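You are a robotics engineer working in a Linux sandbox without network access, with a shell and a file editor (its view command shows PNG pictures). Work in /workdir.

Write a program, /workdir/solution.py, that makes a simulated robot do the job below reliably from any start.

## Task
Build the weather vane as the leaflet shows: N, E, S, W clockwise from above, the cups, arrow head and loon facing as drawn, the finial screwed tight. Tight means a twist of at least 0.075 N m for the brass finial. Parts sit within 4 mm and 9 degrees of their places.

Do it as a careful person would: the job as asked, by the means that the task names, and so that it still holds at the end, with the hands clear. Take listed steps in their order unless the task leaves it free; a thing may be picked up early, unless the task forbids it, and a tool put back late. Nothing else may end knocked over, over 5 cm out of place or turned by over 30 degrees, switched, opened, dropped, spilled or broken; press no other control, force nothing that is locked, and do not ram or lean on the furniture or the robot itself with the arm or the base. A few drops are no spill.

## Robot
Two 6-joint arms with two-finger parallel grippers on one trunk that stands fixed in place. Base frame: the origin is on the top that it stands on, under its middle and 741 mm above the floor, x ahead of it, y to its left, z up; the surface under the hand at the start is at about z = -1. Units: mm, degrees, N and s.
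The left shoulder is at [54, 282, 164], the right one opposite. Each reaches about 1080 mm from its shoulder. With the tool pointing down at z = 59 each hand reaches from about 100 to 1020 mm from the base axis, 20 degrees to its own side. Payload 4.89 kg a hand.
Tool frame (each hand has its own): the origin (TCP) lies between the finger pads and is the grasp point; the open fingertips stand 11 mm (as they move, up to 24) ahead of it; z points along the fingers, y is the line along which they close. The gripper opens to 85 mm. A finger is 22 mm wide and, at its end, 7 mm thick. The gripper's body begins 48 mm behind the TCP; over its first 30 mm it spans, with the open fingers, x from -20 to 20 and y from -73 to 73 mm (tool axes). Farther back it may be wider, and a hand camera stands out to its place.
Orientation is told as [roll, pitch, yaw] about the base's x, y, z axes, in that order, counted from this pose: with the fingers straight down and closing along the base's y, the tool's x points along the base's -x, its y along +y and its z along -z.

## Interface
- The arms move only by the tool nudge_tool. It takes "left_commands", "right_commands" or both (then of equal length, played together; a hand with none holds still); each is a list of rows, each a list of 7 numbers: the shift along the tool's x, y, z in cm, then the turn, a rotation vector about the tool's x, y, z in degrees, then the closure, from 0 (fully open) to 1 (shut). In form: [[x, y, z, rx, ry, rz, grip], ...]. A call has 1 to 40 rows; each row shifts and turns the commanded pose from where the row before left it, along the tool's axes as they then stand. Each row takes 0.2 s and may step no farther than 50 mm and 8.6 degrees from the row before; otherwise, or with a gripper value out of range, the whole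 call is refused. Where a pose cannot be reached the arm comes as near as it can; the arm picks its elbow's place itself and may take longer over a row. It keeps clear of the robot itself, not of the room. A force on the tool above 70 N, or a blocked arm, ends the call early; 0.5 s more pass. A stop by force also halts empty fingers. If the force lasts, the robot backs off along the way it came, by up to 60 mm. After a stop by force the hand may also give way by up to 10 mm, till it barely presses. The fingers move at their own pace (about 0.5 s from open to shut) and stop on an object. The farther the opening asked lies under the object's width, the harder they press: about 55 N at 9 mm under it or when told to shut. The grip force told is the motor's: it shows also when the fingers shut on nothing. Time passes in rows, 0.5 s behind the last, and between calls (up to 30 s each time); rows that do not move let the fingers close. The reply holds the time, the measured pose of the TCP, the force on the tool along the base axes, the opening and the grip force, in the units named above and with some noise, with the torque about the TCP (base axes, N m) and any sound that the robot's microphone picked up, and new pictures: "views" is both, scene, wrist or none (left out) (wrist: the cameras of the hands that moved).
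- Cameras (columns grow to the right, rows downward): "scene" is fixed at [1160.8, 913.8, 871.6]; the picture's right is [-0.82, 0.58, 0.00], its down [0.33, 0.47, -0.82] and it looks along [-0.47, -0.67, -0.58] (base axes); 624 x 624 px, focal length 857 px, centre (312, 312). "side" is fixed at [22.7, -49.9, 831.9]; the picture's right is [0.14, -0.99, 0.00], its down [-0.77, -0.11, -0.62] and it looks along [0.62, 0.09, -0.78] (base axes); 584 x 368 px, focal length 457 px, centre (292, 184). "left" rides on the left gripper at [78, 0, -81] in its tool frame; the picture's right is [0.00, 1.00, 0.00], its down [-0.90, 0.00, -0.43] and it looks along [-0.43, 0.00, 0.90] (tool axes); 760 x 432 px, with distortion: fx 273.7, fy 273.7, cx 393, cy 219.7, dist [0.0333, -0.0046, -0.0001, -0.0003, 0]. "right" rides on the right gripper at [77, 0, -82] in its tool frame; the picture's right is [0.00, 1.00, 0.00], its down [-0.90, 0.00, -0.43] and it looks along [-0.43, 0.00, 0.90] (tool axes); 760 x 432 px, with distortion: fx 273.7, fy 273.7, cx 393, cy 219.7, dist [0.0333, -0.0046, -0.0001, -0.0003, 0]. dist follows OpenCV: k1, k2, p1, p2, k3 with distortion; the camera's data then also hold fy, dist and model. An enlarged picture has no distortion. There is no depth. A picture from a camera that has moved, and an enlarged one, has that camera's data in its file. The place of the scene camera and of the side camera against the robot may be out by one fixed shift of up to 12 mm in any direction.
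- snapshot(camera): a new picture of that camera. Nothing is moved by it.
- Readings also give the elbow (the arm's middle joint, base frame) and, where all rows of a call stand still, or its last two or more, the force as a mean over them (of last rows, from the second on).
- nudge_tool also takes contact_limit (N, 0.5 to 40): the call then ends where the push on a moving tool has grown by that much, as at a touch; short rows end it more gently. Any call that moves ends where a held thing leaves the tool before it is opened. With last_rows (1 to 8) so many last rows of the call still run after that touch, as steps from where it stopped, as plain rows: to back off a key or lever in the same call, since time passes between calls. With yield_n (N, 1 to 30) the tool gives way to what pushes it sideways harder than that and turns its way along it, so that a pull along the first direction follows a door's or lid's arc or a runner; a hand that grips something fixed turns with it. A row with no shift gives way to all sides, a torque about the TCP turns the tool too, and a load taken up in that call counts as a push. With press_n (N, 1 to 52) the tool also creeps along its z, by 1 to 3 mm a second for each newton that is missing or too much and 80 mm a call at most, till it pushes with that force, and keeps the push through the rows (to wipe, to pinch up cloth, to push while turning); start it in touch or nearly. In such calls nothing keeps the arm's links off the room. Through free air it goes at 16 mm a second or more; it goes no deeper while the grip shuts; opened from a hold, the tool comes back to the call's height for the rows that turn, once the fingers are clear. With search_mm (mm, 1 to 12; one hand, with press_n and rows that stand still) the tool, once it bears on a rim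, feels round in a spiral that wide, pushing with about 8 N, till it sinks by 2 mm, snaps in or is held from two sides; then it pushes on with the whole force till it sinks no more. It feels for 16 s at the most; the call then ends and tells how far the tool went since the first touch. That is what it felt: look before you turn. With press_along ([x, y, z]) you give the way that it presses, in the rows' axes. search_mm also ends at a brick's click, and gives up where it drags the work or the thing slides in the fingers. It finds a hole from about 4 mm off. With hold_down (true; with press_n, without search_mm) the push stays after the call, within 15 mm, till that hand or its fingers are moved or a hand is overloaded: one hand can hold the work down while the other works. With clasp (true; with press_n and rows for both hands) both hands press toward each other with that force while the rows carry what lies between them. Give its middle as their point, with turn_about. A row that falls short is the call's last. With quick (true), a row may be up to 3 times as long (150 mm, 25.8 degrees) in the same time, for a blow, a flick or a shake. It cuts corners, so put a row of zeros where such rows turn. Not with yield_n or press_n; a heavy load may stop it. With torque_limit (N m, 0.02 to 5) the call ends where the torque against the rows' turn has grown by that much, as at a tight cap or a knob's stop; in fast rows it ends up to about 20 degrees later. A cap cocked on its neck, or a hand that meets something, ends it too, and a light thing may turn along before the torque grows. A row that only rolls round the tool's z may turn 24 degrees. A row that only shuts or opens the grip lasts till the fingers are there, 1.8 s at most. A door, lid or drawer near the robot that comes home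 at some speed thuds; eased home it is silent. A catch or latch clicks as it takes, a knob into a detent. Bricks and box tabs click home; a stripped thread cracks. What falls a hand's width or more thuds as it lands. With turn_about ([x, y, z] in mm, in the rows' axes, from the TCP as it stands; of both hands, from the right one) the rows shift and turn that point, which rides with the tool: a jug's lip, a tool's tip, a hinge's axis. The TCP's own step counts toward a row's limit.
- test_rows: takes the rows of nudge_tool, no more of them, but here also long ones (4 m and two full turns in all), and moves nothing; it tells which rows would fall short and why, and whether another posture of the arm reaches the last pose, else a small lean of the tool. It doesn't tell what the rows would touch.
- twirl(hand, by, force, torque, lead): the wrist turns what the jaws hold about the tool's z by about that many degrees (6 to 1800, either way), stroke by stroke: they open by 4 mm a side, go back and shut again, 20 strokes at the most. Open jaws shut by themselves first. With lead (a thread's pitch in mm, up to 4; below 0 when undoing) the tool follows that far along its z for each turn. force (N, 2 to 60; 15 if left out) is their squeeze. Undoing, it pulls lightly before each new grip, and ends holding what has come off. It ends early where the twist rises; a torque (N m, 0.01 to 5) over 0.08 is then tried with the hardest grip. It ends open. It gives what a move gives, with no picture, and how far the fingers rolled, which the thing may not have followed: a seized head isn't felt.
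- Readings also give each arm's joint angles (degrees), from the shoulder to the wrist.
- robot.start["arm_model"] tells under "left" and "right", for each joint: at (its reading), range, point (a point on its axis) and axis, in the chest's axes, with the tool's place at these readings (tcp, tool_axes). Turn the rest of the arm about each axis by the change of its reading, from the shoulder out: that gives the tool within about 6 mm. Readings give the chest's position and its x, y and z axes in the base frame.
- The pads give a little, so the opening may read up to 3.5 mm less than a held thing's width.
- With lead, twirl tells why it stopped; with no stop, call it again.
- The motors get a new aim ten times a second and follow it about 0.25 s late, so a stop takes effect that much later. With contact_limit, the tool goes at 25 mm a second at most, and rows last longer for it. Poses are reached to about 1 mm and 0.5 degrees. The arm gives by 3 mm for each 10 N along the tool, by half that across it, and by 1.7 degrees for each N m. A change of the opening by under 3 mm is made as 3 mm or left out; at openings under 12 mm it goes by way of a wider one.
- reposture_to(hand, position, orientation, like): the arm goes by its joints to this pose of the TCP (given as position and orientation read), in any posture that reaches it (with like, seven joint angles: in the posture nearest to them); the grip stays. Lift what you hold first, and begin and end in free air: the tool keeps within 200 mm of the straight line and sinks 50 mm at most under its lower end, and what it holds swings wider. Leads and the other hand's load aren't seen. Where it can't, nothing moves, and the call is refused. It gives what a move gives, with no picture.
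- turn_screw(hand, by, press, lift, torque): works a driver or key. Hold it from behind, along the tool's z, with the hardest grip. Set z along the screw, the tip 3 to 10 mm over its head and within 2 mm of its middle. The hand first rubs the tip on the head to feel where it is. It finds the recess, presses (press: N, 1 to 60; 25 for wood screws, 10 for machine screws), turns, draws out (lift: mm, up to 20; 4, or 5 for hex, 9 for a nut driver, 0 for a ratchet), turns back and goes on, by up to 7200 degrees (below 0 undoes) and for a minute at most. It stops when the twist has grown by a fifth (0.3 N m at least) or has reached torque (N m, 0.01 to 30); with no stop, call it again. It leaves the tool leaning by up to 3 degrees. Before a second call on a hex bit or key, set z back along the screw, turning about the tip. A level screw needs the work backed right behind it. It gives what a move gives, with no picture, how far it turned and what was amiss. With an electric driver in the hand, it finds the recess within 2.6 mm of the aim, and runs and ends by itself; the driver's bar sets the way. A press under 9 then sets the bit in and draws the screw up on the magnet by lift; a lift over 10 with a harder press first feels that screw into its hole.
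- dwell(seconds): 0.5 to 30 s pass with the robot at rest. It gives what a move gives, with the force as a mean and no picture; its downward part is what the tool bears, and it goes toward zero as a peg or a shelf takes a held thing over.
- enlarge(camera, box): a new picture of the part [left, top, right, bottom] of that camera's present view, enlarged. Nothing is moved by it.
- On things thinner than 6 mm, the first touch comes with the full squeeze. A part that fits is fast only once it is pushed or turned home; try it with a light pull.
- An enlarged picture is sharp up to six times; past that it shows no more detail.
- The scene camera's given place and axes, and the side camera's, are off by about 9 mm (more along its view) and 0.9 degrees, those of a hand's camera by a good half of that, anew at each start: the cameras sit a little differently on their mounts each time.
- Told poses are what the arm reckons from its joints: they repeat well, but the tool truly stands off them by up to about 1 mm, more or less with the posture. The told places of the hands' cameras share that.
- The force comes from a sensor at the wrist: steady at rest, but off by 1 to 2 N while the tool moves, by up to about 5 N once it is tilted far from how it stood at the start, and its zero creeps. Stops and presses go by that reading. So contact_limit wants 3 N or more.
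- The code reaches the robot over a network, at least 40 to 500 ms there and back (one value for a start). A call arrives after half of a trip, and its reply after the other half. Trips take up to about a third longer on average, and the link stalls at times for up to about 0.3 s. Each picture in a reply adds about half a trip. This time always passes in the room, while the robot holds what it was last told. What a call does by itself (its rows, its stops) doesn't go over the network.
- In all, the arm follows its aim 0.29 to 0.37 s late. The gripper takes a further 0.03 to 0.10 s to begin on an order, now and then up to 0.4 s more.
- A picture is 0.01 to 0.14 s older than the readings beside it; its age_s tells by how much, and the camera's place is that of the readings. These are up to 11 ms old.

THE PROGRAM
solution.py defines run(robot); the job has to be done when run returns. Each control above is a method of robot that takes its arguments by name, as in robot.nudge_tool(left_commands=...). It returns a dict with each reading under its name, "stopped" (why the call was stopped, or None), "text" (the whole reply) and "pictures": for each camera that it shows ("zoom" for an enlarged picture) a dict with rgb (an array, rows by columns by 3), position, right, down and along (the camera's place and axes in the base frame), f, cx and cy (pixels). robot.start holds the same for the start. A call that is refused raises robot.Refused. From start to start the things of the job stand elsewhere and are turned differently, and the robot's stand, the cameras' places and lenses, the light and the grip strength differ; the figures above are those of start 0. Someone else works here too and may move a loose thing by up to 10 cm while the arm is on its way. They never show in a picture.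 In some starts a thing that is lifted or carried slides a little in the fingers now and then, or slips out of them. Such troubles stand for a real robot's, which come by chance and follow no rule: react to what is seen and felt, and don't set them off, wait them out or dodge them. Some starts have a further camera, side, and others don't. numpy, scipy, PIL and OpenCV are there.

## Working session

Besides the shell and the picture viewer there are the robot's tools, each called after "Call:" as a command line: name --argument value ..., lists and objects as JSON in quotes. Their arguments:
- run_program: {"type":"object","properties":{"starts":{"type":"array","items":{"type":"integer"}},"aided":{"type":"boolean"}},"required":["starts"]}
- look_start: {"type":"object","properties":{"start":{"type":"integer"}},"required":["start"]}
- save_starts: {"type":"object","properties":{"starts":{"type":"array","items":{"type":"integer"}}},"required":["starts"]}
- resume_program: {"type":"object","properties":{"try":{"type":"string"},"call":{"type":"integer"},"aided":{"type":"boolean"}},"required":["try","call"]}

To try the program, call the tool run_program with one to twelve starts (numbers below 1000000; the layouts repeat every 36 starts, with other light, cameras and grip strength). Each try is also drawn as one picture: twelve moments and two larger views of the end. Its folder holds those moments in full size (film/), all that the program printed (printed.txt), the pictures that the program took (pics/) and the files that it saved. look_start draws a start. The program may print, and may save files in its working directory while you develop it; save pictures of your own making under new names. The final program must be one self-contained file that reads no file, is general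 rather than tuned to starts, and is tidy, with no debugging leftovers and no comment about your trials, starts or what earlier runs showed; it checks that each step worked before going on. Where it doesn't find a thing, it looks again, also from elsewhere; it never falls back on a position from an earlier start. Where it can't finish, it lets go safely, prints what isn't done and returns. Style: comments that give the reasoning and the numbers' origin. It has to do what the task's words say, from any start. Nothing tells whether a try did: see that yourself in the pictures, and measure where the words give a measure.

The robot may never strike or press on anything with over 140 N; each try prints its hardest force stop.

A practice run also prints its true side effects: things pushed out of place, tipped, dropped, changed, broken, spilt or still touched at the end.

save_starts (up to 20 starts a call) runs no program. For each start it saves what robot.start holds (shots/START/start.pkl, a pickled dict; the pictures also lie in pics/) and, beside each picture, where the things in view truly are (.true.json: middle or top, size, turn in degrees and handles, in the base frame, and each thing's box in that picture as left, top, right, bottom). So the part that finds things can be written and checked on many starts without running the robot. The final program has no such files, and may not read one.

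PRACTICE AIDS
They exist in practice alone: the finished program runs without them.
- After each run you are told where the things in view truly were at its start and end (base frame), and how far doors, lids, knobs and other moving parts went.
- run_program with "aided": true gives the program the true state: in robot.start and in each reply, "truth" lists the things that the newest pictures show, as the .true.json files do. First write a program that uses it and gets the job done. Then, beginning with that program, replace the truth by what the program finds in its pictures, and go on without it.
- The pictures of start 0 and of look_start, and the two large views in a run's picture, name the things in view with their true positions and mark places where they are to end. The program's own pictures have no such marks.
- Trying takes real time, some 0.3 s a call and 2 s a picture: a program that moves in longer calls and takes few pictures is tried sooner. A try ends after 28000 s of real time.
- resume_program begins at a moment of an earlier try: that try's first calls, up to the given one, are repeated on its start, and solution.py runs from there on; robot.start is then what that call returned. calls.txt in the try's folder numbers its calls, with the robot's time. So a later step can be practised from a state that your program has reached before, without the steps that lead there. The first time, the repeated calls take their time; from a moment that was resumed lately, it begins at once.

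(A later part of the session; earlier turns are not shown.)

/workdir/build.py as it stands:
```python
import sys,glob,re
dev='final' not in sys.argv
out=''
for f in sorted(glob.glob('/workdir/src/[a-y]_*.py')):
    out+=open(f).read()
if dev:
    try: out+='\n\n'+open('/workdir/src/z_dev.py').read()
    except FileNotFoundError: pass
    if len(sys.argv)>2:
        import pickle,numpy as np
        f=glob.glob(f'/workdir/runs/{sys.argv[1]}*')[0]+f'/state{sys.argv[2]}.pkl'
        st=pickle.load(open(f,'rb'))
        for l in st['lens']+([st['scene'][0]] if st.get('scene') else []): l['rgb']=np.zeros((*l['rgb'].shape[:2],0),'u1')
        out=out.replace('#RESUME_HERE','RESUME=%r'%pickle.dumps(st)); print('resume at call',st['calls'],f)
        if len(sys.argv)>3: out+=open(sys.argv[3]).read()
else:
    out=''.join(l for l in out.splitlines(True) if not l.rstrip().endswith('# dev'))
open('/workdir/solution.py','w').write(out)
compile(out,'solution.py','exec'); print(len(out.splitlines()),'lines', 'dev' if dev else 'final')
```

Call:
run_program --starts '[270,271,272,273,274,275,276,277,278,279,280,281]'

```text
start 270: the program ran to its end; ended at 1484 s after 934 calls; force stops 0; side effects: none; picture: runs/036_start270/film.png
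truly, at the start (base frame, mm): weather vane foot middle [502.0, 61.0, 117.0], turned 90.0 degrees; copper rain skirt middle [645.0, -219.0, 15.0], turned 90.0 degrees; large copper ball middle [645.0, -132.0, 24.0], turned 90.0 degrees; compass cross middle [463.0, -132.0, 12.0], turned 135.0 degrees; mast sleeve middle [573.0, -199.0, 29.0], turned 90.0 degrees; cup rotor middle [463.0, 263.0, 16.0], turned 90.0 degrees; small copper ball middle [570.0, 253.0, 18.0], turned 90.0 degrees; brass thrust ring middle [571.0, 339.0, 17.0], turned 90.0 degrees; vane bar middle [656.0, 60.0, 16.0], turned 90.0 degrees; north letter middle [500.0, -310.0, 32.0], turned 90.0 degrees; east letter middle [654.0, -310.0, 32.0], turned 90.0 degrees; south letter middle [577.0, -310.0, 32.0], turned 90.0 degrees; west letter middle [423.0, -309.0, 32.0], turned 90.0 degrees; wind cup middle [429.0, 436.0, 32.0], turned 90.0 degrees; wind cup middle [501.0, 436.0, 32.0], turned 90.0 degrees; wind cup middle [574.0, 435.0, 32.0], turned 90.0 degrees
truly, at the end (base frame, mm): weather vane foot middle [502.0, 61.0, 117.0], turned 90.0 degrees; copper rain skirt middle [503.0, 61.0, 36.0], turned 63.0 degrees; large copper ball middle [502.0, 60.0, 64.0], turned 102.0 degrees; compass cross middle [502.0, 61.0, 89.0], turned 90.0 degrees; mast sleeve middle [502.0, 61.0, 120.0], turned 94.0 degrees; cup rotor middle [515.0, 61.0, 154.0], turned 90.0 degrees; small copper ball middle [502.0, 61.0, 177.0], turned 58.0 degrees; brass thrust ring middle [503.0, 61.0, 194.0], turned 84.0 degrees; vane bar middle [502.0, 61.0, 208.0], turned -90.0 degrees; north letter middle [425.0, 62.0, 109.0], turned 179.0 degrees; east letter middle [503.0, 138.0, 109.0], turned 90.0 degrees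; south letter middle [579.0, 60.0, 109.0], turned 0.0 degrees; west letter middle [501.0, -16.0, 109.0], turned -90.0 degrees; wind cup middle [560.0, 58.0, 171.0], turned 0.0 degrees; wind cup middle [476.0, 113.0, 171.0], turned 119.0 degrees; wind cup middle [471.0, 12.0, 171.0], turned -120.0 degrees
Trying again, since the finial is no longer where it was.
The finial is tight, at 0.16 N m.
The weather vane is built.

start 271: the program ran to its end; ended at 1491 s after 906 calls; force stops 0; side effects: none; picture: runs/036_start271/film.png
truly, at the start (base frame, mm): weather vane foot middle [489.0, 94.0, 116.0], turned 97.0 degrees; copper rain skirt middle [662.0, -163.0, 15.0], turned 97.0 degrees; large copper ball middle [652.0, -79.0, 24.0], turned 97.0 degrees; compass cross middle [473.0, -99.0, 13.0], turned 142.0 degrees; mast sleeve middle [589.0, -153.0, 30.0], turned 97.0 degrees; cup rotor middle [427.0, 287.0, 16.0], turned 97.0 degrees; small copper ball middle [533.0, 290.0, 18.0], turned 97.0 degrees; brass thrust ring middle [524.0, 374.0, 17.0], turned 97.0 degrees; vane bar middle [640.0, 111.0, 16.0], turned 97.0 degrees; north letter middle [531.0, -269.0, 32.0], turned 97.0 degrees; east letter middle [682.0, -252.0, 32.0], turned 97.0 degrees; south letter middle [606.0, -260.0, 32.0], turned 97.0 degrees; west letter middle [455.0, -278.0, 32.0], turned 97.0 degrees; wind cup middle [374.0, 453.0, 33.0], turned 97.0 degrees; wind cup middle [444.0, 461.0, 33.0], turned 97.0 degrees; wind cup middle [515.0, 469.0, 33.0], turned 97.0 degrees
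truly, at the end (base frame, mm): weather vane foot middle [489.0, 93.0, 116.0], turned 97.0 degrees; copper rain skirt middle [490.0, 94.0, 36.0], turned 77.0 degrees; large copper ball middle [490.0, 94.0, 64.0], turned 113.0 degrees; compass cross middle [489.0, 93.0, 88.0], turned 97.0 degrees; mast sleeve middle [490.0, 93.0, 119.0], turned 89.0 degrees; cup rotor middle [502.0, 96.0, 153.0], turned 98.0 degrees; small copper ball middle [489.0, 93.0, 176.0], turned 80.0 degrees; brass thrust ring middle [489.0, 93.0, 192.0], turned 17.0 degrees; vane bar middle [489.0, 93.0, 206.0], turned -83.0 degrees; north letter middle [414.0, 85.0, 108.0], turned -173.0 degrees; east letter middle [481.0, 169.0, 108.0], turned 97.0 degrees; south letter middle [565.0, 102.0, 108.0], turned 6.0 degrees; west letter middle [498.0, 18.0, 108.0], turned -84.0 degrees; wind cup middle [456.0, 140.0, 169.0], turned 129.0 degrees; wind cup middle [547.0, 100.0, 169.0], turned 9.0 degrees; wind cup middle [467.0, 42.0, 169.0], turned -111.0 degrees
Trying again, since the right arm was stopped: stopped in row 4 (right hand): the held thing left the tool; the commanded pose is now the measured one.
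Trying again, since the ring caught 39 mm over its place.
The finial is tight, at 0.18 N m.
The weather vane is built.

start 272: the program ran to its end; ended at 98 s after 67 calls; force stops 0; side effects: none; picture: runs/036_start272/film.png
truly, at the start (base frame, mm): weather vane foot middle [495.0, -4.0, 119.0], turned 84.0 degrees; copper rain skirt middle [611.0, -297.0, 16.0], turned 84.0 degrees; large copper ball middle [620.0, -211.0, 25.0], turned 84.0 degrees; compass cross middle [437.0, -192.0, 13.0], turned 129.0 degrees; mast sleeve middle [541.0, -271.0, 30.0], turned 84.0 degrees; cup rotor middle [476.0, 201.0, 17.0], turned 84.0 degrees; small copper ball middle [582.0, 180.0, 19.0], turned 84.0 degrees; brass thrust ring middle [591.0, 267.0, 18.0], turned 84.0 degrees; vane bar middle [649.0, -20.0, 17.0], turned 84.0 degrees; north letter middle [457.0, -374.0, 33.0], turned 84.0 degrees; east letter middle [611.0, -389.0, 33.0], turned 84.0 degrees; south letter middle [534.0, -382.0, 33.0], turned 84.0 degrees; west letter middle [381.0, -366.0, 33.0], turned 84.0 degrees; wind cup middle [459.0, 377.0, 33.0], turned 84.0 degrees; wind cup middle [531.0, 370.0, 33.0], turned 84.0 degrees; wind cup middle [603.0, 362.0, 33.0], turned 84.0 degrees
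truly, at the end (base frame, mm): weather vane foot middle [495.0, -4.0, 119.0], turned 84.0 degrees; copper rain skirt middle [611.0, -297.0, 16.0], turned 84.0 degrees; large copper ball middle [620.0, -211.0, 25.0], turned 84.0 degrees; compass cross middle [437.0, -192.0, 13.0], turned 129.0 degrees; mast sleeve middle [541.0, -271.0, 30.0], turned 84.0 degrees; cup rotor middle [476.0, 201.0, 17.0], turned 84.0 degrees; small copper ball middle [582.0, 180.0, 19.0], turned 84.0 degrees; brass thrust ring middle [591.0, 267.0, 18.0], turned 84.0 degrees; vane bar middle [649.0, -20.0, 17.0], turned 84.0 degrees; north letter middle [457.0, -374.0, 33.0], turned 84.0 degrees; east letter middle [611.0, -389.0, 33.0], turned 84.0 degrees; south letter middle [534.0, -382.0, 33.0], turned 84.0 degrees; west letter middle [381.0, -366.0, 33.0], turned 84.0 degrees; wind cup middle [459.0, 377.0, 33.0], turned 84.0 degrees; wind cup middle [531.0, 370.0, 33.0], turned 84.0 degrees; wind cup middle [603.0, 362.0, 33.0], turned 84.0 degrees
Trying again, since the right camera's views of the foot don't agree.
Trying again, since the right camera's views of the foot don't agree.
Stopped, since the right camera's views of the foot don't agree.
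Not fitted: all parts.

start 273: the program ran to its end; ended at 1574 s after 827 calls; force stops 0; side effects: none; picture: runs/036_start273/film.png
truly, at the start (base frame, mm): weather vane foot middle [482.0, -44.0, 119.0], turned 79.0 degrees; copper rain skirt middle [568.0, -344.0, 17.0], turned 79.0 degrees; large copper ball middle [585.0, -260.0, 25.0], turned 79.0 degrees; compass cross middle [407.0, -224.0, 14.0], turned 124.0 degrees; mast sleeve middle [502.0, -311.0, 31.0], turned 79.0 degrees; cup rotor middle [483.0, 162.0, 17.0], turned 79.0 degrees; small copper ball middle [586.0, 131.0, 19.0], turned 79.0 degrees; brass thrust ring middle [603.0, 216.0, 18.0], turned 79.0 degrees; vane bar middle [633.0, -74.0, 17.0], turned 79.0 degrees; north letter middle [409.0, -405.0, 34.0], turned 79.0 degrees; east letter middle [560.0, -436.0, 34.0], turned 79.0 degrees; south letter middle [485.0, -420.0, 34.0], turned 79.0 degrees; west letter middle [334.0, -390.0, 34.0], turned 79.0 degrees; wind cup middle [483.0, 338.0, 34.0], turned 79.0 degrees; wind cup middle [554.0, 323.0, 34.0], turned 79.0 degrees; wind cup middle [624.0, 309.0, 34.0], turned 79.0 degrees
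truly, at the end (base frame, mm): weather vane foot middle [483.0, -43.0, 118.0], turned 78.0 degrees; copper rain skirt middle [483.0, -42.0, 38.0], turned 73.0 degrees; large copper ball middle [483.0, -43.0, 65.0], turned 84.0 degrees; compass cross middle [483.0, -43.0, 90.0], turned 78.0 degrees; mast sleeve middle [483.0, -43.0, 121.0], turned 73.0 degrees; cup rotor middle [495.0, -46.0, 155.0], turned 78.0 degrees; small copper ball middle [483.0, -43.0, 178.0], turned 86.0 degrees; brass thrust ring middle [482.0, -44.0, 195.0], turned 69.0 degrees; vane bar middle [483.0, -43.0, 209.0], turned -103.0 degrees; north letter middle [408.0, -28.0, 110.0], turned 168.0 degrees; east letter middle [498.0, 31.0, 110.0], turned 78.0 degrees; south letter middle [557.0, -59.0, 110.0], turned -12.0 degrees; west letter middle [467.0, -118.0, 110.0], turned -102.0 degrees; wind cup middle [539.0, -58.0, 172.0], turned -12.0 degrees; wind cup middle [442.0, -84.0, 172.0], turned -133.0 degrees; wind cup middle [468.0, 12.0, 172.0], turned 108.0 degrees
The finial is tight, at 0.18 N m.
The weather vane is built.

start 274: the program ran to its end; ended at 1446 s after 809 calls; force stops 0; side effects: none; picture: runs/036_start274/film.png
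truly, at the start (base frame, mm): weather vane foot middle [494.0, -9.0, 112.0], turned 87.0 degrees; copper rain skirt middle [622.0, -291.0, 11.0], turned 87.0 degrees; large copper ball middle [626.0, -206.0, 19.0], turned 87.0 degrees; compass cross middle [446.0, -196.0, 8.0], turned 132.0 degrees; mast sleeve middle [552.0, -268.0, 25.0], turned 87.0 degrees; cup rotor middle [466.0, 192.0, 12.0], turned 87.0 degrees; small copper ball middle [571.0, 177.0, 13.0], turned 87.0 degrees; brass thrust ring middle [575.0, 262.0, 13.0], turned 87.0 degrees; vane bar middle [646.0, -17.0, 12.0], turned 87.0 degrees; north letter middle [475.0, -374.0, 28.0], turned 87.0 degrees; east letter middle [626.0, -382.0, 28.0], turned 87.0 degrees; south letter middle [551.0, -378.0, 28.0], turned 87.0 degrees; west letter middle [399.0, -369.0, 28.0], turned 87.0 degrees; wind cup middle [441.0, 364.0, 28.0], turned 87.0 degrees; wind cup middle [512.0, 360.0, 28.0], turned 87.0 degrees; wind cup middle [583.0, 356.0, 28.0], turned 87.0 degrees
truly, at the end (base frame, mm): weather vane foot middle [495.0, -9.0, 112.0], turned 87.0 degrees; copper rain skirt middle [496.0, -9.0, 31.0], turned 63.0 degrees; large copper ball middle [495.0, -9.0, 59.0], turned 111.0 degrees; compass cross middle [495.0, -9.0, 84.0], turned 87.0 degrees; mast sleeve middle [495.0, -9.0, 114.0], turned 97.0 degrees; cup rotor middle [507.0, -10.0, 148.0], turned 87.0 degrees; small copper ball middle [495.0, -10.0, 171.0], turned 62.0 degrees; brass thrust ring middle [495.0, -9.0, 187.0], turned 43.0 degrees; vane bar middle [495.0, -9.0, 201.0], turned -92.0 degrees; north letter middle [420.0, -5.0, 103.0], turned 177.0 degrees; east letter middle [499.0, 67.0, 103.0], turned 87.0 degrees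; south letter middle [570.0, -13.0, 103.0], turned -3.0 degrees; west letter middle [492.0, -85.0, 103.0], turned -93.0 degrees; wind cup middle [551.0, -14.0, 164.0], turned -3.0 degrees; wind cup middle [461.0, -56.0, 164.0], turned -123.0 degrees; wind cup middle [471.0, 42.0, 164.0], turned 117.0 degrees
The finial is tight, at 0.20 N m.
The weather vane is built.

start 275: the program ran to its end; ended at 1435 s after 877 calls; force stops 0; side effects: none; picture: runs/036_start275/film.png
truly, at the start (base frame, mm): weather vane foot middle [497.0, 59.0, 122.0], turned 92.0 degrees; copper rain skirt middle [654.0, -224.0, 17.0], turned 92.0 degrees; large copper ball middle [651.0, -135.0, 25.0], turned 92.0 degrees; compass cross middle [463.0, -140.0, 14.0], turned 137.0 degrees; mast sleeve middle [579.0, -206.0, 31.0], turned 92.0 degrees; cup rotor middle [450.0, 266.0, 18.0], turned 92.0 degrees; small copper ball middle [561.0, 259.0, 19.0], turned 92.0 degrees; brass thrust ring middle [558.0, 348.0, 19.0], turned 92.0 degrees; vane bar middle [655.0, 63.0, 18.0], turned 92.0 degrees; north letter middle [508.0, -322.0, 34.0], turned 92.0 degrees; east letter middle [666.0, -317.0, 34.0], turned 92.0 degrees; south letter middle [587.0, -319.0, 34.0], turned 92.0 degrees; west letter middle [429.0, -324.0, 34.0], turned 92.0 degrees; wind cup middle [410.0, 443.0, 34.0], turned 92.0 degrees; wind cup middle [484.0, 445.0, 34.0], turned 92.0 degrees; wind cup middle [558.0, 447.0, 34.0], turned 92.0 degrees
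truly, at the end (base frame, mm): weather vane foot middle [495.0, 58.0, 122.0], turned 91.0 degrees; copper rain skirt middle [495.0, 58.0, 38.0], turned 66.0 degrees; large copper ball middle [495.0, 58.0, 67.0], turned 108.0 degrees; compass cross middle [495.0, 58.0, 93.0], turned 90.0 degrees; mast sleeve middle [495.0, 59.0, 124.0], turned 97.0 degrees; cup rotor middle [509.0, 58.0, 160.0], turned 91.0 degrees; small copper ball middle [496.0, 58.0, 183.0], turned 66.0 degrees; brass thrust ring middle [496.0, 58.0, 200.0], turned 42.0 degrees; vane bar middle [496.0, 58.0, 215.0], turned -90.0 degrees; north letter middle [417.0, 58.0, 113.0], turned -180.0 degrees; east letter middle [495.0, 137.0, 113.0], turned 90.0 degrees; south letter middle [575.0, 59.0, 113.0], turned 0.0 degrees; west letter middle [496.0, -21.0, 113.0], turned -90.0 degrees; wind cup middle [465.0, 7.0, 177.0], turned -119.0 degrees; wind cup middle [467.0, 110.0, 177.0], turned 121.0 degrees; wind cup middle [555.0, 56.0, 177.0], turned 1.0 degrees
The finial is tight, at 0.18 N m.
The weather vane is built.

start 276: the program ran to its end; ended at 1646 s after 872 calls; force stops 0; side effects: none; picture: runs/036_start276/film.png
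truly, at the start (base frame, mm): weather vane foot middle [517.0, 116.0, 116.0], turned 97.0 degrees; copper rain skirt middle [695.0, -145.0, 13.0], turned 97.0 degrees; large copper ball middle [685.0, -58.0, 22.0], turned 97.0 degrees; compass cross middle [502.0, -81.0, 10.0], turned 142.0 degrees; mast sleeve middle [621.0, -134.0, 27.0], turned 97.0 degrees; cup rotor middle [453.0, 313.0, 14.0], turned 97.0 degrees; small copper ball middle [561.0, 317.0, 16.0], turned 97.0 degrees; brass thrust ring middle [551.0, 403.0, 15.0], turned 97.0 degrees; vane bar middle [671.0, 135.0, 14.0], turned 97.0 degrees; north letter middle [562.0, -254.0, 30.0], turned 97.0 degrees; east letter middle [716.0, -235.0, 30.0], turned 97.0 degrees; south letter middle [639.0, -244.0, 30.0], turned 97.0 degrees; west letter middle [485.0, -263.0, 30.0], turned 97.0 degrees; wind cup middle [397.0, 482.0, 30.0], turned 97.0 degrees; wind cup middle [469.0, 491.0, 30.0], turned 97.0 degrees; wind cup middle [541.0, 499.0, 30.0], turned 97.0 degrees
truly, at the end (base frame, mm): weather vane foot middle [516.0, 116.0, 116.0], turned 97.0 degrees; copper rain skirt middle [517.0, 117.0, 34.0], turned 74.0 degrees; large copper ball middle [517.0, 116.0, 62.0], turned 126.0 degrees; compass cross middle [516.0, 116.0, 87.0], turned 97.0 degrees; mast sleeve middle [516.0, 116.0, 118.0], turned 98.0 degrees; cup rotor middle [530.0, 118.0, 153.0], turned 96.0 degrees; small copper ball middle [517.0, 116.0, 176.0], turned 93.0 degrees; brass thrust ring middle [516.0, 116.0, 193.0], turned 55.0 degrees; vane bar middle [516.0, 116.0, 207.0], turned -85.0 degrees; north letter middle [440.0, 107.0, 107.0], turned -174.0 degrees; east letter middle [507.0, 193.0, 107.0], turned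 97.0 degrees; south letter middle [594.0, 126.0, 107.0], turned 6.0 degrees; west letter middle [526.0, 40.0, 107.0], turned -84.0 degrees; wind cup middle [485.0, 165.0, 169.0], turned 126.0 degrees; wind cup middle [492.0, 64.0, 169.0], turned -114.0 degrees; wind cup middle [575.0, 120.0, 169.0], turned 6.0 degrees
Trying again, since the small ball is no longer where it was.
The finial is tight, at 0.19 N m.
The weather vane is built.

start 277: the program ran to its end; ended at 1500 s after 857 calls; force stops 0; side effects: none; picture: runs/036_start277/film.png
truly, at the start (base frame, mm): weather vane foot middle [468.0, 139.0, 114.0], turned 99.0 degrees; copper rain skirt middle [653.0, -116.0, 11.0], turned 99.0 degrees; large copper ball middle [640.0, -30.0, 20.0], turned 99.0 degrees; compass cross middle [458.0, -58.0, 8.0], turned 144.0 degrees; mast sleeve middle [578.0, -108.0, 25.0], turned 99.0 degrees; cup rotor middle [398.0, 334.0, 12.0], turned 99.0 degrees; small copper ball middle [506.0, 341.0, 14.0], turned 99.0 degrees; brass thrust ring middle [493.0, 427.0, 13.0], turned 99.0 degrees; vane bar middle [621.0, 162.0, 12.0], turned 99.0 degrees; north letter middle [523.0, -229.0, 28.0], turned 99.0 degrees; east letter middle [676.0, -206.0, 28.0], turned 99.0 degrees; south letter middle [599.0, -217.0, 28.0], turned 99.0 degrees; west letter middle [446.0, -240.0, 28.0], turned 99.0 degrees; wind cup middle [337.0, 501.0, 28.0], turned 99.0 degrees; wind cup middle [409.0, 512.0, 28.0], turned 99.0 degrees; wind cup middle [481.0, 523.0, 28.0], turned 99.0 degrees
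truly, at the end (base frame, mm): weather vane foot middle [470.0, 140.0, 114.0], turned 98.0 degrees; copper rain skirt middle [469.0, 140.0, 32.0], turned 70.0 degrees; large copper ball middle [470.0, 140.0, 60.0], turned 121.0 degrees; compass cross middle [470.0, 140.0, 85.0], turned 98.0 degrees; mast sleeve middle [470.0, 140.0, 116.0], turned 95.0 degrees; cup rotor middle [483.0, 142.0, 151.0], turned 99.0 degrees; small copper ball middle [470.0, 140.0, 174.0], turned 63.0 degrees; brass thrust ring middle [470.0, 140.0, 191.0], turned 81.0 degrees; vane bar middle [470.0, 140.0, 206.0], turned -82.0 degrees; north letter middle [393.0, 129.0, 106.0], turned -173.0 degrees; east letter middle [459.0, 217.0, 106.0], turned 97.0 degrees; south letter middle [546.0, 151.0, 106.0], turned 6.0 degrees; west letter middle [481.0, 64.0, 106.0], turned -82.0 degrees; wind cup middle [435.0, 187.0, 168.0], turned 129.0 degrees; wind cup middle [447.0, 87.0, 167.0], turned -111.0 degrees; wind cup middle [527.0, 146.0, 168.0], turned 9.0 degrees
The finial is tight, at 0.21 N m.
The weather vane is built.

start 278: the program ran to its end; ended at 2085 s after 1289 calls; force stops 0; side effects: none; picture: runs/036_start278/film.png
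truly, at the start (base frame, mm): weather vane foot middle [511.0, -5.0, 123.0], turned 83.0 degrees; copper rain skirt middle [623.0, -311.0, 17.0], turned 83.0 degrees; large copper ball middle [634.0, -222.0, 26.0], turned 83.0 degrees; compass cross middle [446.0, -198.0, 14.0], turned 128.0 degrees; mast sleeve middle [551.0, -282.0, 32.0], turned 83.0 degrees; cup rotor middle [496.0, 208.0, 18.0], turned 83.0 degrees; small copper ball middle [605.0, 184.0, 20.0], turned 83.0 degrees; brass thrust ring middle [616.0, 273.0, 19.0], turned 83.0 degrees; vane bar middle [669.0, -25.0, 18.0], turned 83.0 degrees; north letter middle [463.0, -386.0, 35.0], turned 83.0 degrees; east letter middle [621.0, -406.0, 35.0], turned 83.0 degrees; south letter middle [542.0, -396.0, 35.0], turned 83.0 degrees; west letter middle [383.0, -376.0, 35.0], turned 83.0 degrees; wind cup middle [483.0, 391.0, 35.0], turned 83.0 degrees; wind cup middle [557.0, 381.0, 35.0], turned 83.0 degrees; wind cup middle [631.0, 372.0, 35.0], turned 83.0 degrees
truly, at the end (base frame, mm): weather vane foot middle [505.0, -9.0, 123.0], turned 81.0 degrees; copper rain skirt middle [505.0, -10.0, 39.0], turned 72.0 degrees; large copper ball middle [506.0, -9.0, 68.0], turned 102.0 degrees; compass cross middle [506.0, -9.0, 94.0], turned 81.0 degrees; mast sleeve middle [506.0, -9.0, 126.0], turned 86.0 degrees; cup rotor middle [519.0, -12.0, 162.0], turned 80.0 degrees; small copper ball middle [506.0, -9.0, 186.0], turned 58.0 degrees; brass thrust ring middle [506.0, -9.0, 202.0], turned 46.0 degrees; vane bar middle [505.0, -9.0, 218.0], turned -101.0 degrees; north letter middle [427.0, 4.0, 115.0], turned 171.0 degrees; east letter middle [519.0, 69.0, 115.0], turned 81.0 degrees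; south letter middle [585.0, -22.0, 115.0], turned -9.0 degrees; west letter middle [493.0, -88.0, 115.0], turned -99.0 degrees; wind cup middle [564.0, -23.0, 179.0], turned -10.0 degrees; wind cup middle [466.0, -54.0, 179.0], turned -130.0 degrees; wind cup middle [488.0, 48.0, 179.0], turned 110.0 degrees
Trying again, since the E isn't at its place.
Trying again, since the cup caught 7 mm over its place.
Trying again, since the cup caught 7 mm over its place.
Trying again, since the cup caught 7 mm over its place.
Trying again, since the left arm was stopped: stopped in row 27 (left hand): the held thing left the tool; the commanded pose is now the measured one.
Trying again, since the loon caught 10 mm over its place.
Trying again, since the loon caught 10 mm over its place.
The finial is tight, at 0.16 N m.
Trying again, since the loon isn't at its place.
The weather vane is built.

start 279: the program ran to its end; ended at 1355 s after 836 calls; force stops 0; side effects: none; picture: runs/036_start279/film.png
truly, at the start (base frame, mm): weather vane foot middle [504.0, -11.0, 111.0], turned 83.0 degrees; copper rain skirt middle [610.0, -298.0, 12.0], turned 83.0 degrees; large copper ball middle [620.0, -214.0, 20.0], turned 83.0 degrees; compass cross middle [444.0, -192.0, 9.0], turned 128.0 degrees; mast sleeve middle [543.0, -270.0, 26.0], turned 83.0 degrees; cup rotor middle [490.0, 190.0, 13.0], turned 83.0 degrees; small copper ball middle [592.0, 167.0, 15.0], turned 83.0 degrees; brass thrust ring middle [603.0, 251.0, 14.0], turned 83.0 degrees; vane bar middle [653.0, -29.0, 13.0], turned 83.0 degrees; north letter middle [459.0, -369.0, 29.0], turned 83.0 degrees; east letter middle [608.0, -387.0, 29.0], turned 83.0 degrees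; south letter middle [534.0, -378.0, 29.0], turned 83.0 degrees; west letter middle [385.0, -359.0, 29.0], turned 83.0 degrees; wind cup middle [477.0, 361.0, 29.0], turned 83.0 degrees; wind cup middle [547.0, 353.0, 29.0], turned 83.0 degrees; wind cup middle [617.0, 344.0, 29.0], turned 83.0 degrees
truly, at the end (base frame, mm): weather vane foot middle [505.0, -11.0, 111.0], turned 83.0 degrees; copper rain skirt middle [504.0, -11.0, 32.0], turned 75.0 degrees; large copper ball middle [504.0, -11.0, 60.0], turned 102.0 degrees; compass cross middle [505.0, -11.0, 84.0], turned 82.0 degrees; mast sleeve middle [505.0, -11.0, 114.0], turned 92.0 degrees; cup rotor middle [517.0, -13.0, 147.0], turned 82.0 degrees; small copper ball middle [505.0, -12.0, 170.0], turned 85.0 degrees; brass thrust ring middle [504.0, -11.0, 186.0], turned 56.0 degrees; vane bar middle [505.0, -11.0, 200.0], turned -96.0 degrees; north letter middle [431.0, -1.0, 103.0], turned 173.0 degrees; east letter middle [515.0, 63.0, 103.0], turned 82.0 degrees; south letter middle [579.0, -21.0, 103.0], turned -8.0 degrees; west letter middle [495.0, -85.0, 103.0], turned -98.0 degrees; wind cup middle [486.0, 42.0, 163.0], turned 112.0 degrees; wind cup middle [560.0, -21.0, 163.0], turned -8.0 degrees; wind cup middle [469.0, -54.0, 163.0], turned -128.0 degrees
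The finial is tight, at 0.18 N m.
The weather vane is built.

start 280: the program ran to its end; ended at 1373 s after 862 calls; force stops 0; side effects: none; picture: runs/036_start280/film.png
truly, at the start (base frame, mm): weather vane foot middle [483.0, 89.0, 116.0], turned 94.0 degrees; copper rain skirt middle [652.0, -187.0, 11.0], turned 94.0 degrees; large copper ball middle [645.0, -98.0, 20.0], turned 94.0 degrees; compass cross middle [458.0, -111.0, 8.0], turned 139.0 degrees; mast sleeve middle [576.0, -172.0, 26.0], turned 94.0 degrees; cup rotor middle [427.0, 293.0, 12.0], turned 94.0 degrees; small copper ball middle [538.0, 291.0, 14.0], turned 94.0 degrees; brass thrust ring middle [532.0, 380.0, 13.0], turned 94.0 degrees; vane bar middle [641.0, 100.0, 12.0], turned 94.0 degrees; north letter middle [510.0, -291.0, 29.0], turned 94.0 degrees; east letter middle [668.0, -280.0, 29.0], turned 94.0 degrees; south letter middle [589.0, -286.0, 29.0], turned 94.0 degrees; west letter middle [431.0, -297.0, 29.0], turned 94.0 degrees; wind cup middle [379.0, 469.0, 29.0], turned 94.0 degrees; wind cup middle [453.0, 474.0, 29.0], turned 94.0 degrees; wind cup middle [527.0, 479.0, 29.0], turned 94.0 degrees
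truly, at the end (base frame, mm): weather vane foot middle [484.0, 89.0, 116.0], turned 94.0 degrees; copper rain skirt middle [483.0, 89.0, 33.0], turned 75.0 degrees; large copper ball middle [484.0, 90.0, 62.0], turned 108.0 degrees; compass cross middle [484.0, 89.0, 87.0], turned 94.0 degrees; mast sleeve middle [484.0, 90.0, 119.0], turned 94.0 degrees; cup rotor middle [497.0, 90.0, 155.0], turned 94.0 degrees; small copper ball middle [484.0, 89.0, 178.0], turned 64.0 degrees; brass thrust ring middle [483.0, 89.0, 195.0], turned 44.0 degrees; vane bar middle [484.0, 89.0, 210.0], turned -85.0 degrees; north letter middle [405.0, 84.0, 108.0], turned -175.0 degrees; east letter middle [479.0, 168.0, 108.0], turned 96.0 degrees; south letter middle [563.0, 94.0, 108.0], turned 6.0 degrees; west letter middle [489.0, 10.0, 108.0], turned -86.0 degrees; wind cup middle [456.0, 36.0, 171.0], turned -116.0 degrees; wind cup middle [452.0, 139.0, 171.0], turned 124.0 degrees; wind cup middle [543.0, 91.0, 171.0], turned 4.0 degrees
The finial is tight, at 0.18 N m.
The weather vane is built.

start 281: the program ran to its end; ended at 1521 s after 814 calls; force stops 0; side effects: none; picture: runs/036_start281/film.png
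truly, at the start (base frame, mm): weather vane foot middle [511.0, 85.0, 112.0], turned 92.0 degrees; copper rain skirt middle [661.0, -179.0, 13.0], turned 92.0 degrees; large copper ball middle [658.0, -96.0, 21.0], turned 92.0 degrees; compass cross middle [481.0, -102.0, 10.0], turned 137.0 degrees; mast sleeve middle [590.0, -163.0, 27.0], turned 92.0 degrees; cup rotor middle [465.0, 279.0, 14.0], turned 92.0 degrees; small copper ball middle [570.0, 274.0, 16.0], turned 92.0 degrees; brass thrust ring middle [567.0, 358.0, 15.0], turned 92.0 degrees; vane bar middle [660.0, 91.0, 14.0], turned 92.0 degrees; north letter middle [525.0, -273.0, 30.0], turned 92.0 degrees; east letter middle [674.0, -268.0, 30.0], turned 92.0 degrees; south letter middle [599.0, -270.0, 30.0], turned 92.0 degrees; west letter middle [450.0, -276.0, 30.0], turned 92.0 degrees; wind cup middle [426.0, 446.0, 30.0], turned 92.0 degrees; wind cup middle [495.0, 448.0, 30.0], turned 92.0 degrees; wind cup middle [565.0, 451.0, 30.0], turned 92.0 degrees
truly, at the end (base frame, mm): weather vane foot middle [511.0, 85.0, 112.0], turned 92.0 degrees; copper rain skirt middle [512.0, 85.0, 33.0], turned 69.0 degrees; large copper ball middle [511.0, 85.0, 61.0], turned 113.0 degrees; compass cross middle [511.0, 85.0, 85.0], turned 92.0 degrees; mast sleeve middle [511.0, 85.0, 115.0], turned 94.0 degrees; cup rotor middle [524.0, 85.0, 148.0], turned 91.0 degrees; small copper ball middle [511.0, 85.0, 170.0], turned 95.0 degrees; brass thrust ring middle [511.0, 84.0, 186.0], turned 81.0 degrees; vane bar middle [511.0, 85.0, 200.0], turned 91.0 degrees; north letter middle [437.0, 83.0, 104.0], turned -178.0 degrees; east letter middle [509.0, 160.0, 104.0], turned 92.0 degrees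; south letter middle [586.0, 88.0, 104.0], turned 2.0 degrees; west letter middle [514.0, 11.0, 104.0], turned -88.0 degrees; wind cup middle [482.0, 37.0, 164.0], turned -119.0 degrees; wind cup middle [567.0, 83.0, 164.0], turned 1.0 degrees; wind cup middle [485.0, 134.0, 164.0], turned 121.0 degrees
The finial is tight, at 0.17 N m.
The weather vane is built.
```

```bash
cd /workdir && python3 build.py
```

```text
2263 lines dev
```

Call:
run_program --starts '[272,278]'

```text
start 272: the program ran to its end; ended at 100 s after 67 calls; force stops 0; side effects: none; picture: runs/037_start272/film.png
truly, at the start (base frame, mm): weather vane foot middle [495.0, -4.0, 119.0], turned 84.0 degrees; copper rain skirt middle [611.0, -297.0, 16.0], turned 84.0 degrees; large copper ball middle [620.0, -211.0, 25.0], turned 84.0 degrees; compass cross middle [437.0, -192.0, 13.0], turned 129.0 degrees; mast sleeve middle [541.0, -271.0, 30.0], turned 84.0 degrees; cup rotor middle [476.0, 201.0, 17.0], turned 84.0 degrees; small copper ball middle [582.0, 180.0, 19.0], turned 84.0 degrees; brass thrust ring middle [591.0, 267.0, 18.0], turned 84.0 degrees; vane bar middle [649.0, -20.0, 17.0], turned 84.0 degrees; north letter middle [457.0, -374.0, 33.0], turned 84.0 degrees; east letter middle [611.0, -389.0, 33.0], turned 84.0 degrees; south letter middle [534.0, -382.0, 33.0], turned 84.0 degrees; west letter middle [381.0, -366.0, 33.0], turned 84.0 degrees; wind cup middle [459.0, 377.0, 33.0], turned 84.0 degrees; wind cup middle [531.0, 370.0, 33.0], turned 84.0 degrees; wind cup middle [603.0, 362.0, 33.0], turned 84.0 degrees
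truly, at the end (base frame, mm): weather vane foot middle [495.0, -4.0, 119.0], turned 84.0 degrees; copper rain skirt middle [611.0, -297.0, 16.0], turned 84.0 degrees; large copper ball middle [620.0, -211.0, 25.0], turned 84.0 degrees; compass cross middle [437.0, -192.0, 13.0], turned 129.0 degrees; mast sleeve middle [541.0, -271.0, 30.0], turned 84.0 degrees; cup rotor middle [476.0, 201.0, 17.0], turned 84.0 degrees; small copper ball middle [582.0, 180.0, 19.0], turned 84.0 degrees; brass thrust ring middle [591.0, 267.0, 18.0], turned 84.0 degrees; vane bar middle [649.0, -20.0, 17.0], turned 84.0 degrees; north letter middle [457.0, -374.0, 33.0], turned 84.0 degrees; east letter middle [611.0, -389.0, 33.0], turned 84.0 degrees; south letter middle [534.0, -382.0, 33.0], turned 84.0 degrees; west letter middle [381.0, -366.0, 33.0], turned 84.0 degrees; wind cup middle [459.0, 377.0, 33.0], turned 84.0 degrees; wind cup middle [531.0, 370.0, 33.0], turned 84.0 degrees; wind cup middle [603.0, 362.0, 33.0], turned 84.0 degrees
Trying again, since the right camera's views of the foot don't agree.
Trying again, since the right camera's views of the foot don't agree.
Stopped, since the right camera's views of the foot don't agree.
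Not fitted: all parts.

start 278: the program ran to its end; ended at 1980 s after 1167 calls; force stops 3, the hardest at 92 N; side effects: none; picture: runs/037_start278/film.png
truly, at the start (base frame, mm): weather vane foot middle [511.0, -5.0, 123.0], turned 83.0 degrees; copper rain skirt middle [623.0, -311.0, 17.0], turned 83.0 degrees; large copper ball middle [634.0, -222.0, 26.0], turned 83.0 degrees; compass cross middle [446.0, -198.0, 14.0], turned 128.0 degrees; mast sleeve middle [551.0, -282.0, 32.0], turned 83.0 degrees; cup rotor middle [496.0, 208.0, 18.0], turned 83.0 degrees; small copper ball middle [605.0, 184.0, 20.0], turned 83.0 degrees; brass thrust ring middle [616.0, 273.0, 19.0], turned 83.0 degrees; vane bar middle [669.0, -25.0, 18.0], turned 83.0 degrees; north letter middle [463.0, -386.0, 35.0], turned 83.0 degrees; east letter middle [621.0, -406.0, 35.0], turned 83.0 degrees; south letter middle [542.0, -396.0, 35.0], turned 83.0 degrees; west letter middle [383.0, -376.0, 35.0], turned 83.0 degrees; wind cup middle [483.0, 391.0, 35.0], turned 83.0 degrees; wind cup middle [557.0, 381.0, 35.0], turned 83.0 degrees; wind cup middle [631.0, 372.0, 35.0], turned 83.0 degrees
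truly, at the end (base frame, mm): weather vane foot middle [505.0, -6.0, 123.0], turned 83.0 degrees; copper rain skirt middle [505.0, -6.0, 39.0], turned 77.0 degrees; large copper ball middle [505.0, -6.0, 68.0], turned 85.0 degrees; compass cross middle [505.0, -5.0, 94.0], turned 83.0 degrees; mast sleeve middle [505.0, -6.0, 126.0], turned 76.0 degrees; cup rotor middle [518.0, -7.0, 162.0], turned 83.0 degrees; small copper ball middle [505.0, -5.0, 186.0], turned 53.0 degrees; brass thrust ring middle [506.0, -5.0, 202.0], turned 49.0 degrees; vane bar middle [505.0, -5.0, 218.0], turned -65.0 degrees; north letter middle [426.0, 5.0, 115.0], turned 173.0 degrees; east letter middle [516.0, 73.0, 115.0], turned 83.0 degrees; south letter middle [585.0, -16.0, 115.0], turned -7.0 degrees; west letter middle [495.0, -84.0, 115.0], turned -97.0 degrees; wind cup middle [484.0, 50.0, 179.0], turned 113.0 degrees; wind cup middle [564.0, -15.0, 179.0], turned -7.0 degrees; wind cup middle [467.0, -52.0, 179.0], turned -128.0 degrees
Trying again, since the skirt caught 8 mm over its place.
Trying again, since the left arm was stopped: stopped in row 9 (left hand): the held thing left the tool; the commanded pose is now the measured one.
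Trying again, since the cup caught 8 mm over its place.
Trying again, since the cup caught 8 mm over its place.
Trying again, since the loon caught 9 mm over its place.
Trying again, since the loon caught 8 mm over its place.
Trying again, since the loon caught 8 mm over its place.
Trying again, since the loon caught 8 mm over its place.
The finial is tight, at 0.16 N m.
Trying again, since the loon isn't at its place.
Trying again, since the loon is no longer where it was.
Trying again, since the right arm was stopped: stopped in row 34 (right hand): the force on the tool passed its limit at 92 N (the readings are from after the stop); the commanded pose is now the measured one.
Trying again, since the right arm was stopped: stopped in row 33 (right hand): the force on the tool passed its limit at 90 N (the readings are from after the stop); the commanded pose is now the measured one.
Trying again, since the right arm was stopped: stopped in row 3 (right hand): the held thing left the tool; the commanded pose is now the measured one.
Stopped, since the right arm was stopped: stopped in row 35 (right hand): the force on the tool passed its limit at 85 N (the readings are from after the stop); the commanded pose is now the measured one.
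Not fitted: loon.
```

```bash
cd /workdir && cut -c1-170 runs/037_start272/log.txt; echo; head -8 runs/037_start278/log.txt | cut -c1-170; echo; grep -h "^cal" runs/03[45]_*/log.txt | awk 'NR%2==1' | cut -c1-140 | head -24
```

```text
leaflet 0.96 (303.4 10.6 -7.1 |-0.1 -0.3 83.5) #1
cal [0.94, 0.94, 0.94, 0.92, 0.0] [495.55 -3.77 5.44 84.15 0.97 -4.83 4.31 -12.16 0.12 -0.51 -0.34]
!! the right camera's views of the foot don't agree
== call 24 t 35.00 cpu 3.07 wall 27.44
cal [0.94, 0.94, 0.93, 0.92, 0.0] [495.42 -3.85 5.44 84.10 0.97 -4.62 4.39 -12.49 0.11 -0.55 -0.30]
!! the right camera's views of the foot don't agree
== call 44 t 62.50 cpu 4.94 wall 47.95
cal [0.93, 0.94, 0.93, 0.92, 0.0] [495.43 -3.86 5.80 84.11 0.96 -4.60 4.50 -12.04 0.13 -0.55 -0.28]
!! the right camera's views of the foot don't agree
== call 64 t 89.70 cpu 6.85 wall 68.94

leaflet 0.96 (323.5 16.8 6.7 |0.1 0.1 80.4) #1
cal [0.94, 0.93, 0.93, 0.92, 0.89] [508.82 -2.89 8.33 82.48 0.99 -1.82 -5.43 5.18 -0.01 -0.03 0.24]
gain 1.00
leaflet 0.96 (317.6 14.2 3.3 |0.0 0.0 80.1) #2
cal [0.95, 0.91, 0.88, 0.93, 0.93] [510.36 -5.95 8.25 82.77 0.99 -2.50 -0.11 -6.21 -0.62 0.27 0.24]
gain 1.03
scene 0.91 (8.4 16.5 2.9 |0.2 -0.6 -0.1) #3
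found bar 0.95 (0.4 -158.5 -0.0 |-0.0 -0.0 -0.1)

cal [0.95, 0.94, 0.92, 0.9, 0.94] [488.82 93.39 6.74 96.50 0.94 0.68 -5.27 8.30 -0.45 -0.30 -0.21]
cal [0.87, 0.88, 0.86, 0.86, 0.9] [481.59 -43.69 6.27 78.64 0.96 -1.51 -0.52 -0.33 0.36 -0.48 -0.25]
cal [0.9, 0.92, 0.89, 0.88, 0.9] [517.21 116.29 3.29 96.96 0.96 2.58 3.50 10.28 -0.27 0.17 -0.37]
cal [0.91, 0.93, 0.89, 0.88, 0.93] [503.92 -10.26 2.52 82.86 0.93 0.15 -4.76 -5.60 -0.24 -0.43 -0.06]
cal [0.92, 0.92, 0.9, 0.89, 0.92] [509.97 46.86 3.40 100.15 0.97 -1.69 -0.93 0.85 0.12 -0.23 -0.34]
cal [0.91, 0.93, 0.9, 0.89, 0.89] [504.93 27.40 4.68 86.36 0.92 1.86 -2.24 6.25 0.27 0.06 -0.13]
cal [0.94, 0.94, 0.9, 0.91, 0.93] [509.78 -1.27 3.69 96.85 0.95 4.74 -5.72 -2.71 0.12 -0.24 0.81]
cal [0.91, 0.92, 0.91, 0.9, 0.95] [486.35 25.58 1.82 88.84 0.93 1.89 -2.84 -8.30 0.25 0.15 -0.19]
cal [0.89, 0.88, 0.83, 0.88, 0.87] [495.15 14.50 0.34 97.94 0.93 -4.01 -6.50 1.20 -0.05 0.75 0.61]
cal [0.92, 0.94, 0.9, 0.89, 0.95] [504.99 61.94 7.06 93.11 0.94 -3.08 5.75 -7.80 0.20 -0.48 0.42]
cal [0.94, 0.93, 0.92, 0.88, 0.92] [497.99 121.01 -0.73 98.25 1.00 -3.06 -1.13 3.83 -0.06 -0.41 0.10]
cal [0.95, 0.94, 0.92, 0.92, 0.94] [444.21 -130.89 6.14 75.78 0.98 -0.23 -1.78 8.02 -0.12 0.24 -0.47]
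cal [0.92, 0.93, 0.9, 0.88, 0.93] [490.60 79.57 4.25 89.17 0.94 -3.35 -2.44 -1.97 -0.27 -0.01 0.29]
cal [0.95, 0.94, 0.91, 0.91, 0.93] [473.73 104.98 3.84 97.06 0.97 -1.33 -5.32 -1.51 0.25 -0.20 -0.43]
cal [0.92, 0.94, 0.91, 0.88, 0.92] [475.57 106.51 2.65 95.41 0.96 4.79 -2.83 -2.24 -0.20 -0.01 0.01]
cal [0.92, 0.93, 0.89, 0.9, 0.92] [488.57 114.92 9.88 98.15 0.99 5.69 -3.26 -7.90 -0.25 0.14 -0.15]
cal [0.89, 0.9, 0.87, 0.89, 0.89] [475.33 138.56 6.73 101.07 0.96 -3.15 3.12 10.12 0.29 -0.24 0.05]
cal [0.9, 0.93, 0.91, 0.88, 0.9] [497.28 22.93 7.75 85.08 0.97 1.51 -9.39 0.65 -0.69 -0.12 0.13]
cal [0.87, 0.85, 0.85, 0.89, 0.88] [504.91 13.08 -2.61 87.48 0.97 0.76 -1.86 1.21 0.33 -0.41 0.43]
cal [0.89, 0.9, 0.86, 0.9, 0.9] [531.53 49.79 0.22 88.99 0.93 -2.72 -4.11 0.40 0.32 0.36 0.29]
cal [0.91, 0.93, 0.9, 0.89, 0.93] [505.77 48.65 4.43 89.56 0.98 -5.97 0.28 1.18 0.28 -0.27 0.17]
cal [0.93, 0.94, 0.92, 0.91, 0.94] [479.65 123.92 4.17 102.09 0.98 1.55 -4.17 -1.69 -0.10 0.64 0.36]
cal [0.94, 0.95, 0.92, 0.91, 0.94] [489.01 50.70 6.07 86.33 0.97 -3.26 0.92 6.03 -0.43 -0.23 0.07]
cal [0.9, 0.91, 0.89, 0.88, 0.9] [484.14 112.22 2.90 97.34 0.95 -2.94 3.81 2.59 0.13 0.10 0.60]
```

```bash
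cd /workdir && ls runs/037_start272/pics | grep png | head -14 | tr '\n' ' '; python3 - <<'EOF'
import cv2,glob,numpy as np
fs=sorted(glob.glob('/workdir/runs/037_start272/pics/*zoom*.png'))[4:8]
print(fs)
im=[cv2.resize(cv2.imread(f),(560,318)) for f in fs]
cv2.imwrite('/workdir/w/o.png',np.vstack([np.hstack(im[:2]),np.hstack(im[2:])]))
EOF
```

```text
000_left.png 000_right.png 000_scene.png 000_side.png 007_zoom.png 010_zoom.png 011_zoom.png 015_zoom.png 018_zoom.png 022_zoom.png 026_zoom.png 029_zoom.png 034_zoom.png 035_zoom.png ['/workdir/runs/037_start272/pics/018_zoom.png', '/workdir/runs/037_start272/pics/022_zoom.png', '/workdir/runs/037_start272/pics/026_zoom.png', '/workdir/runs/037_start272/pics/029_zoom.png']
```

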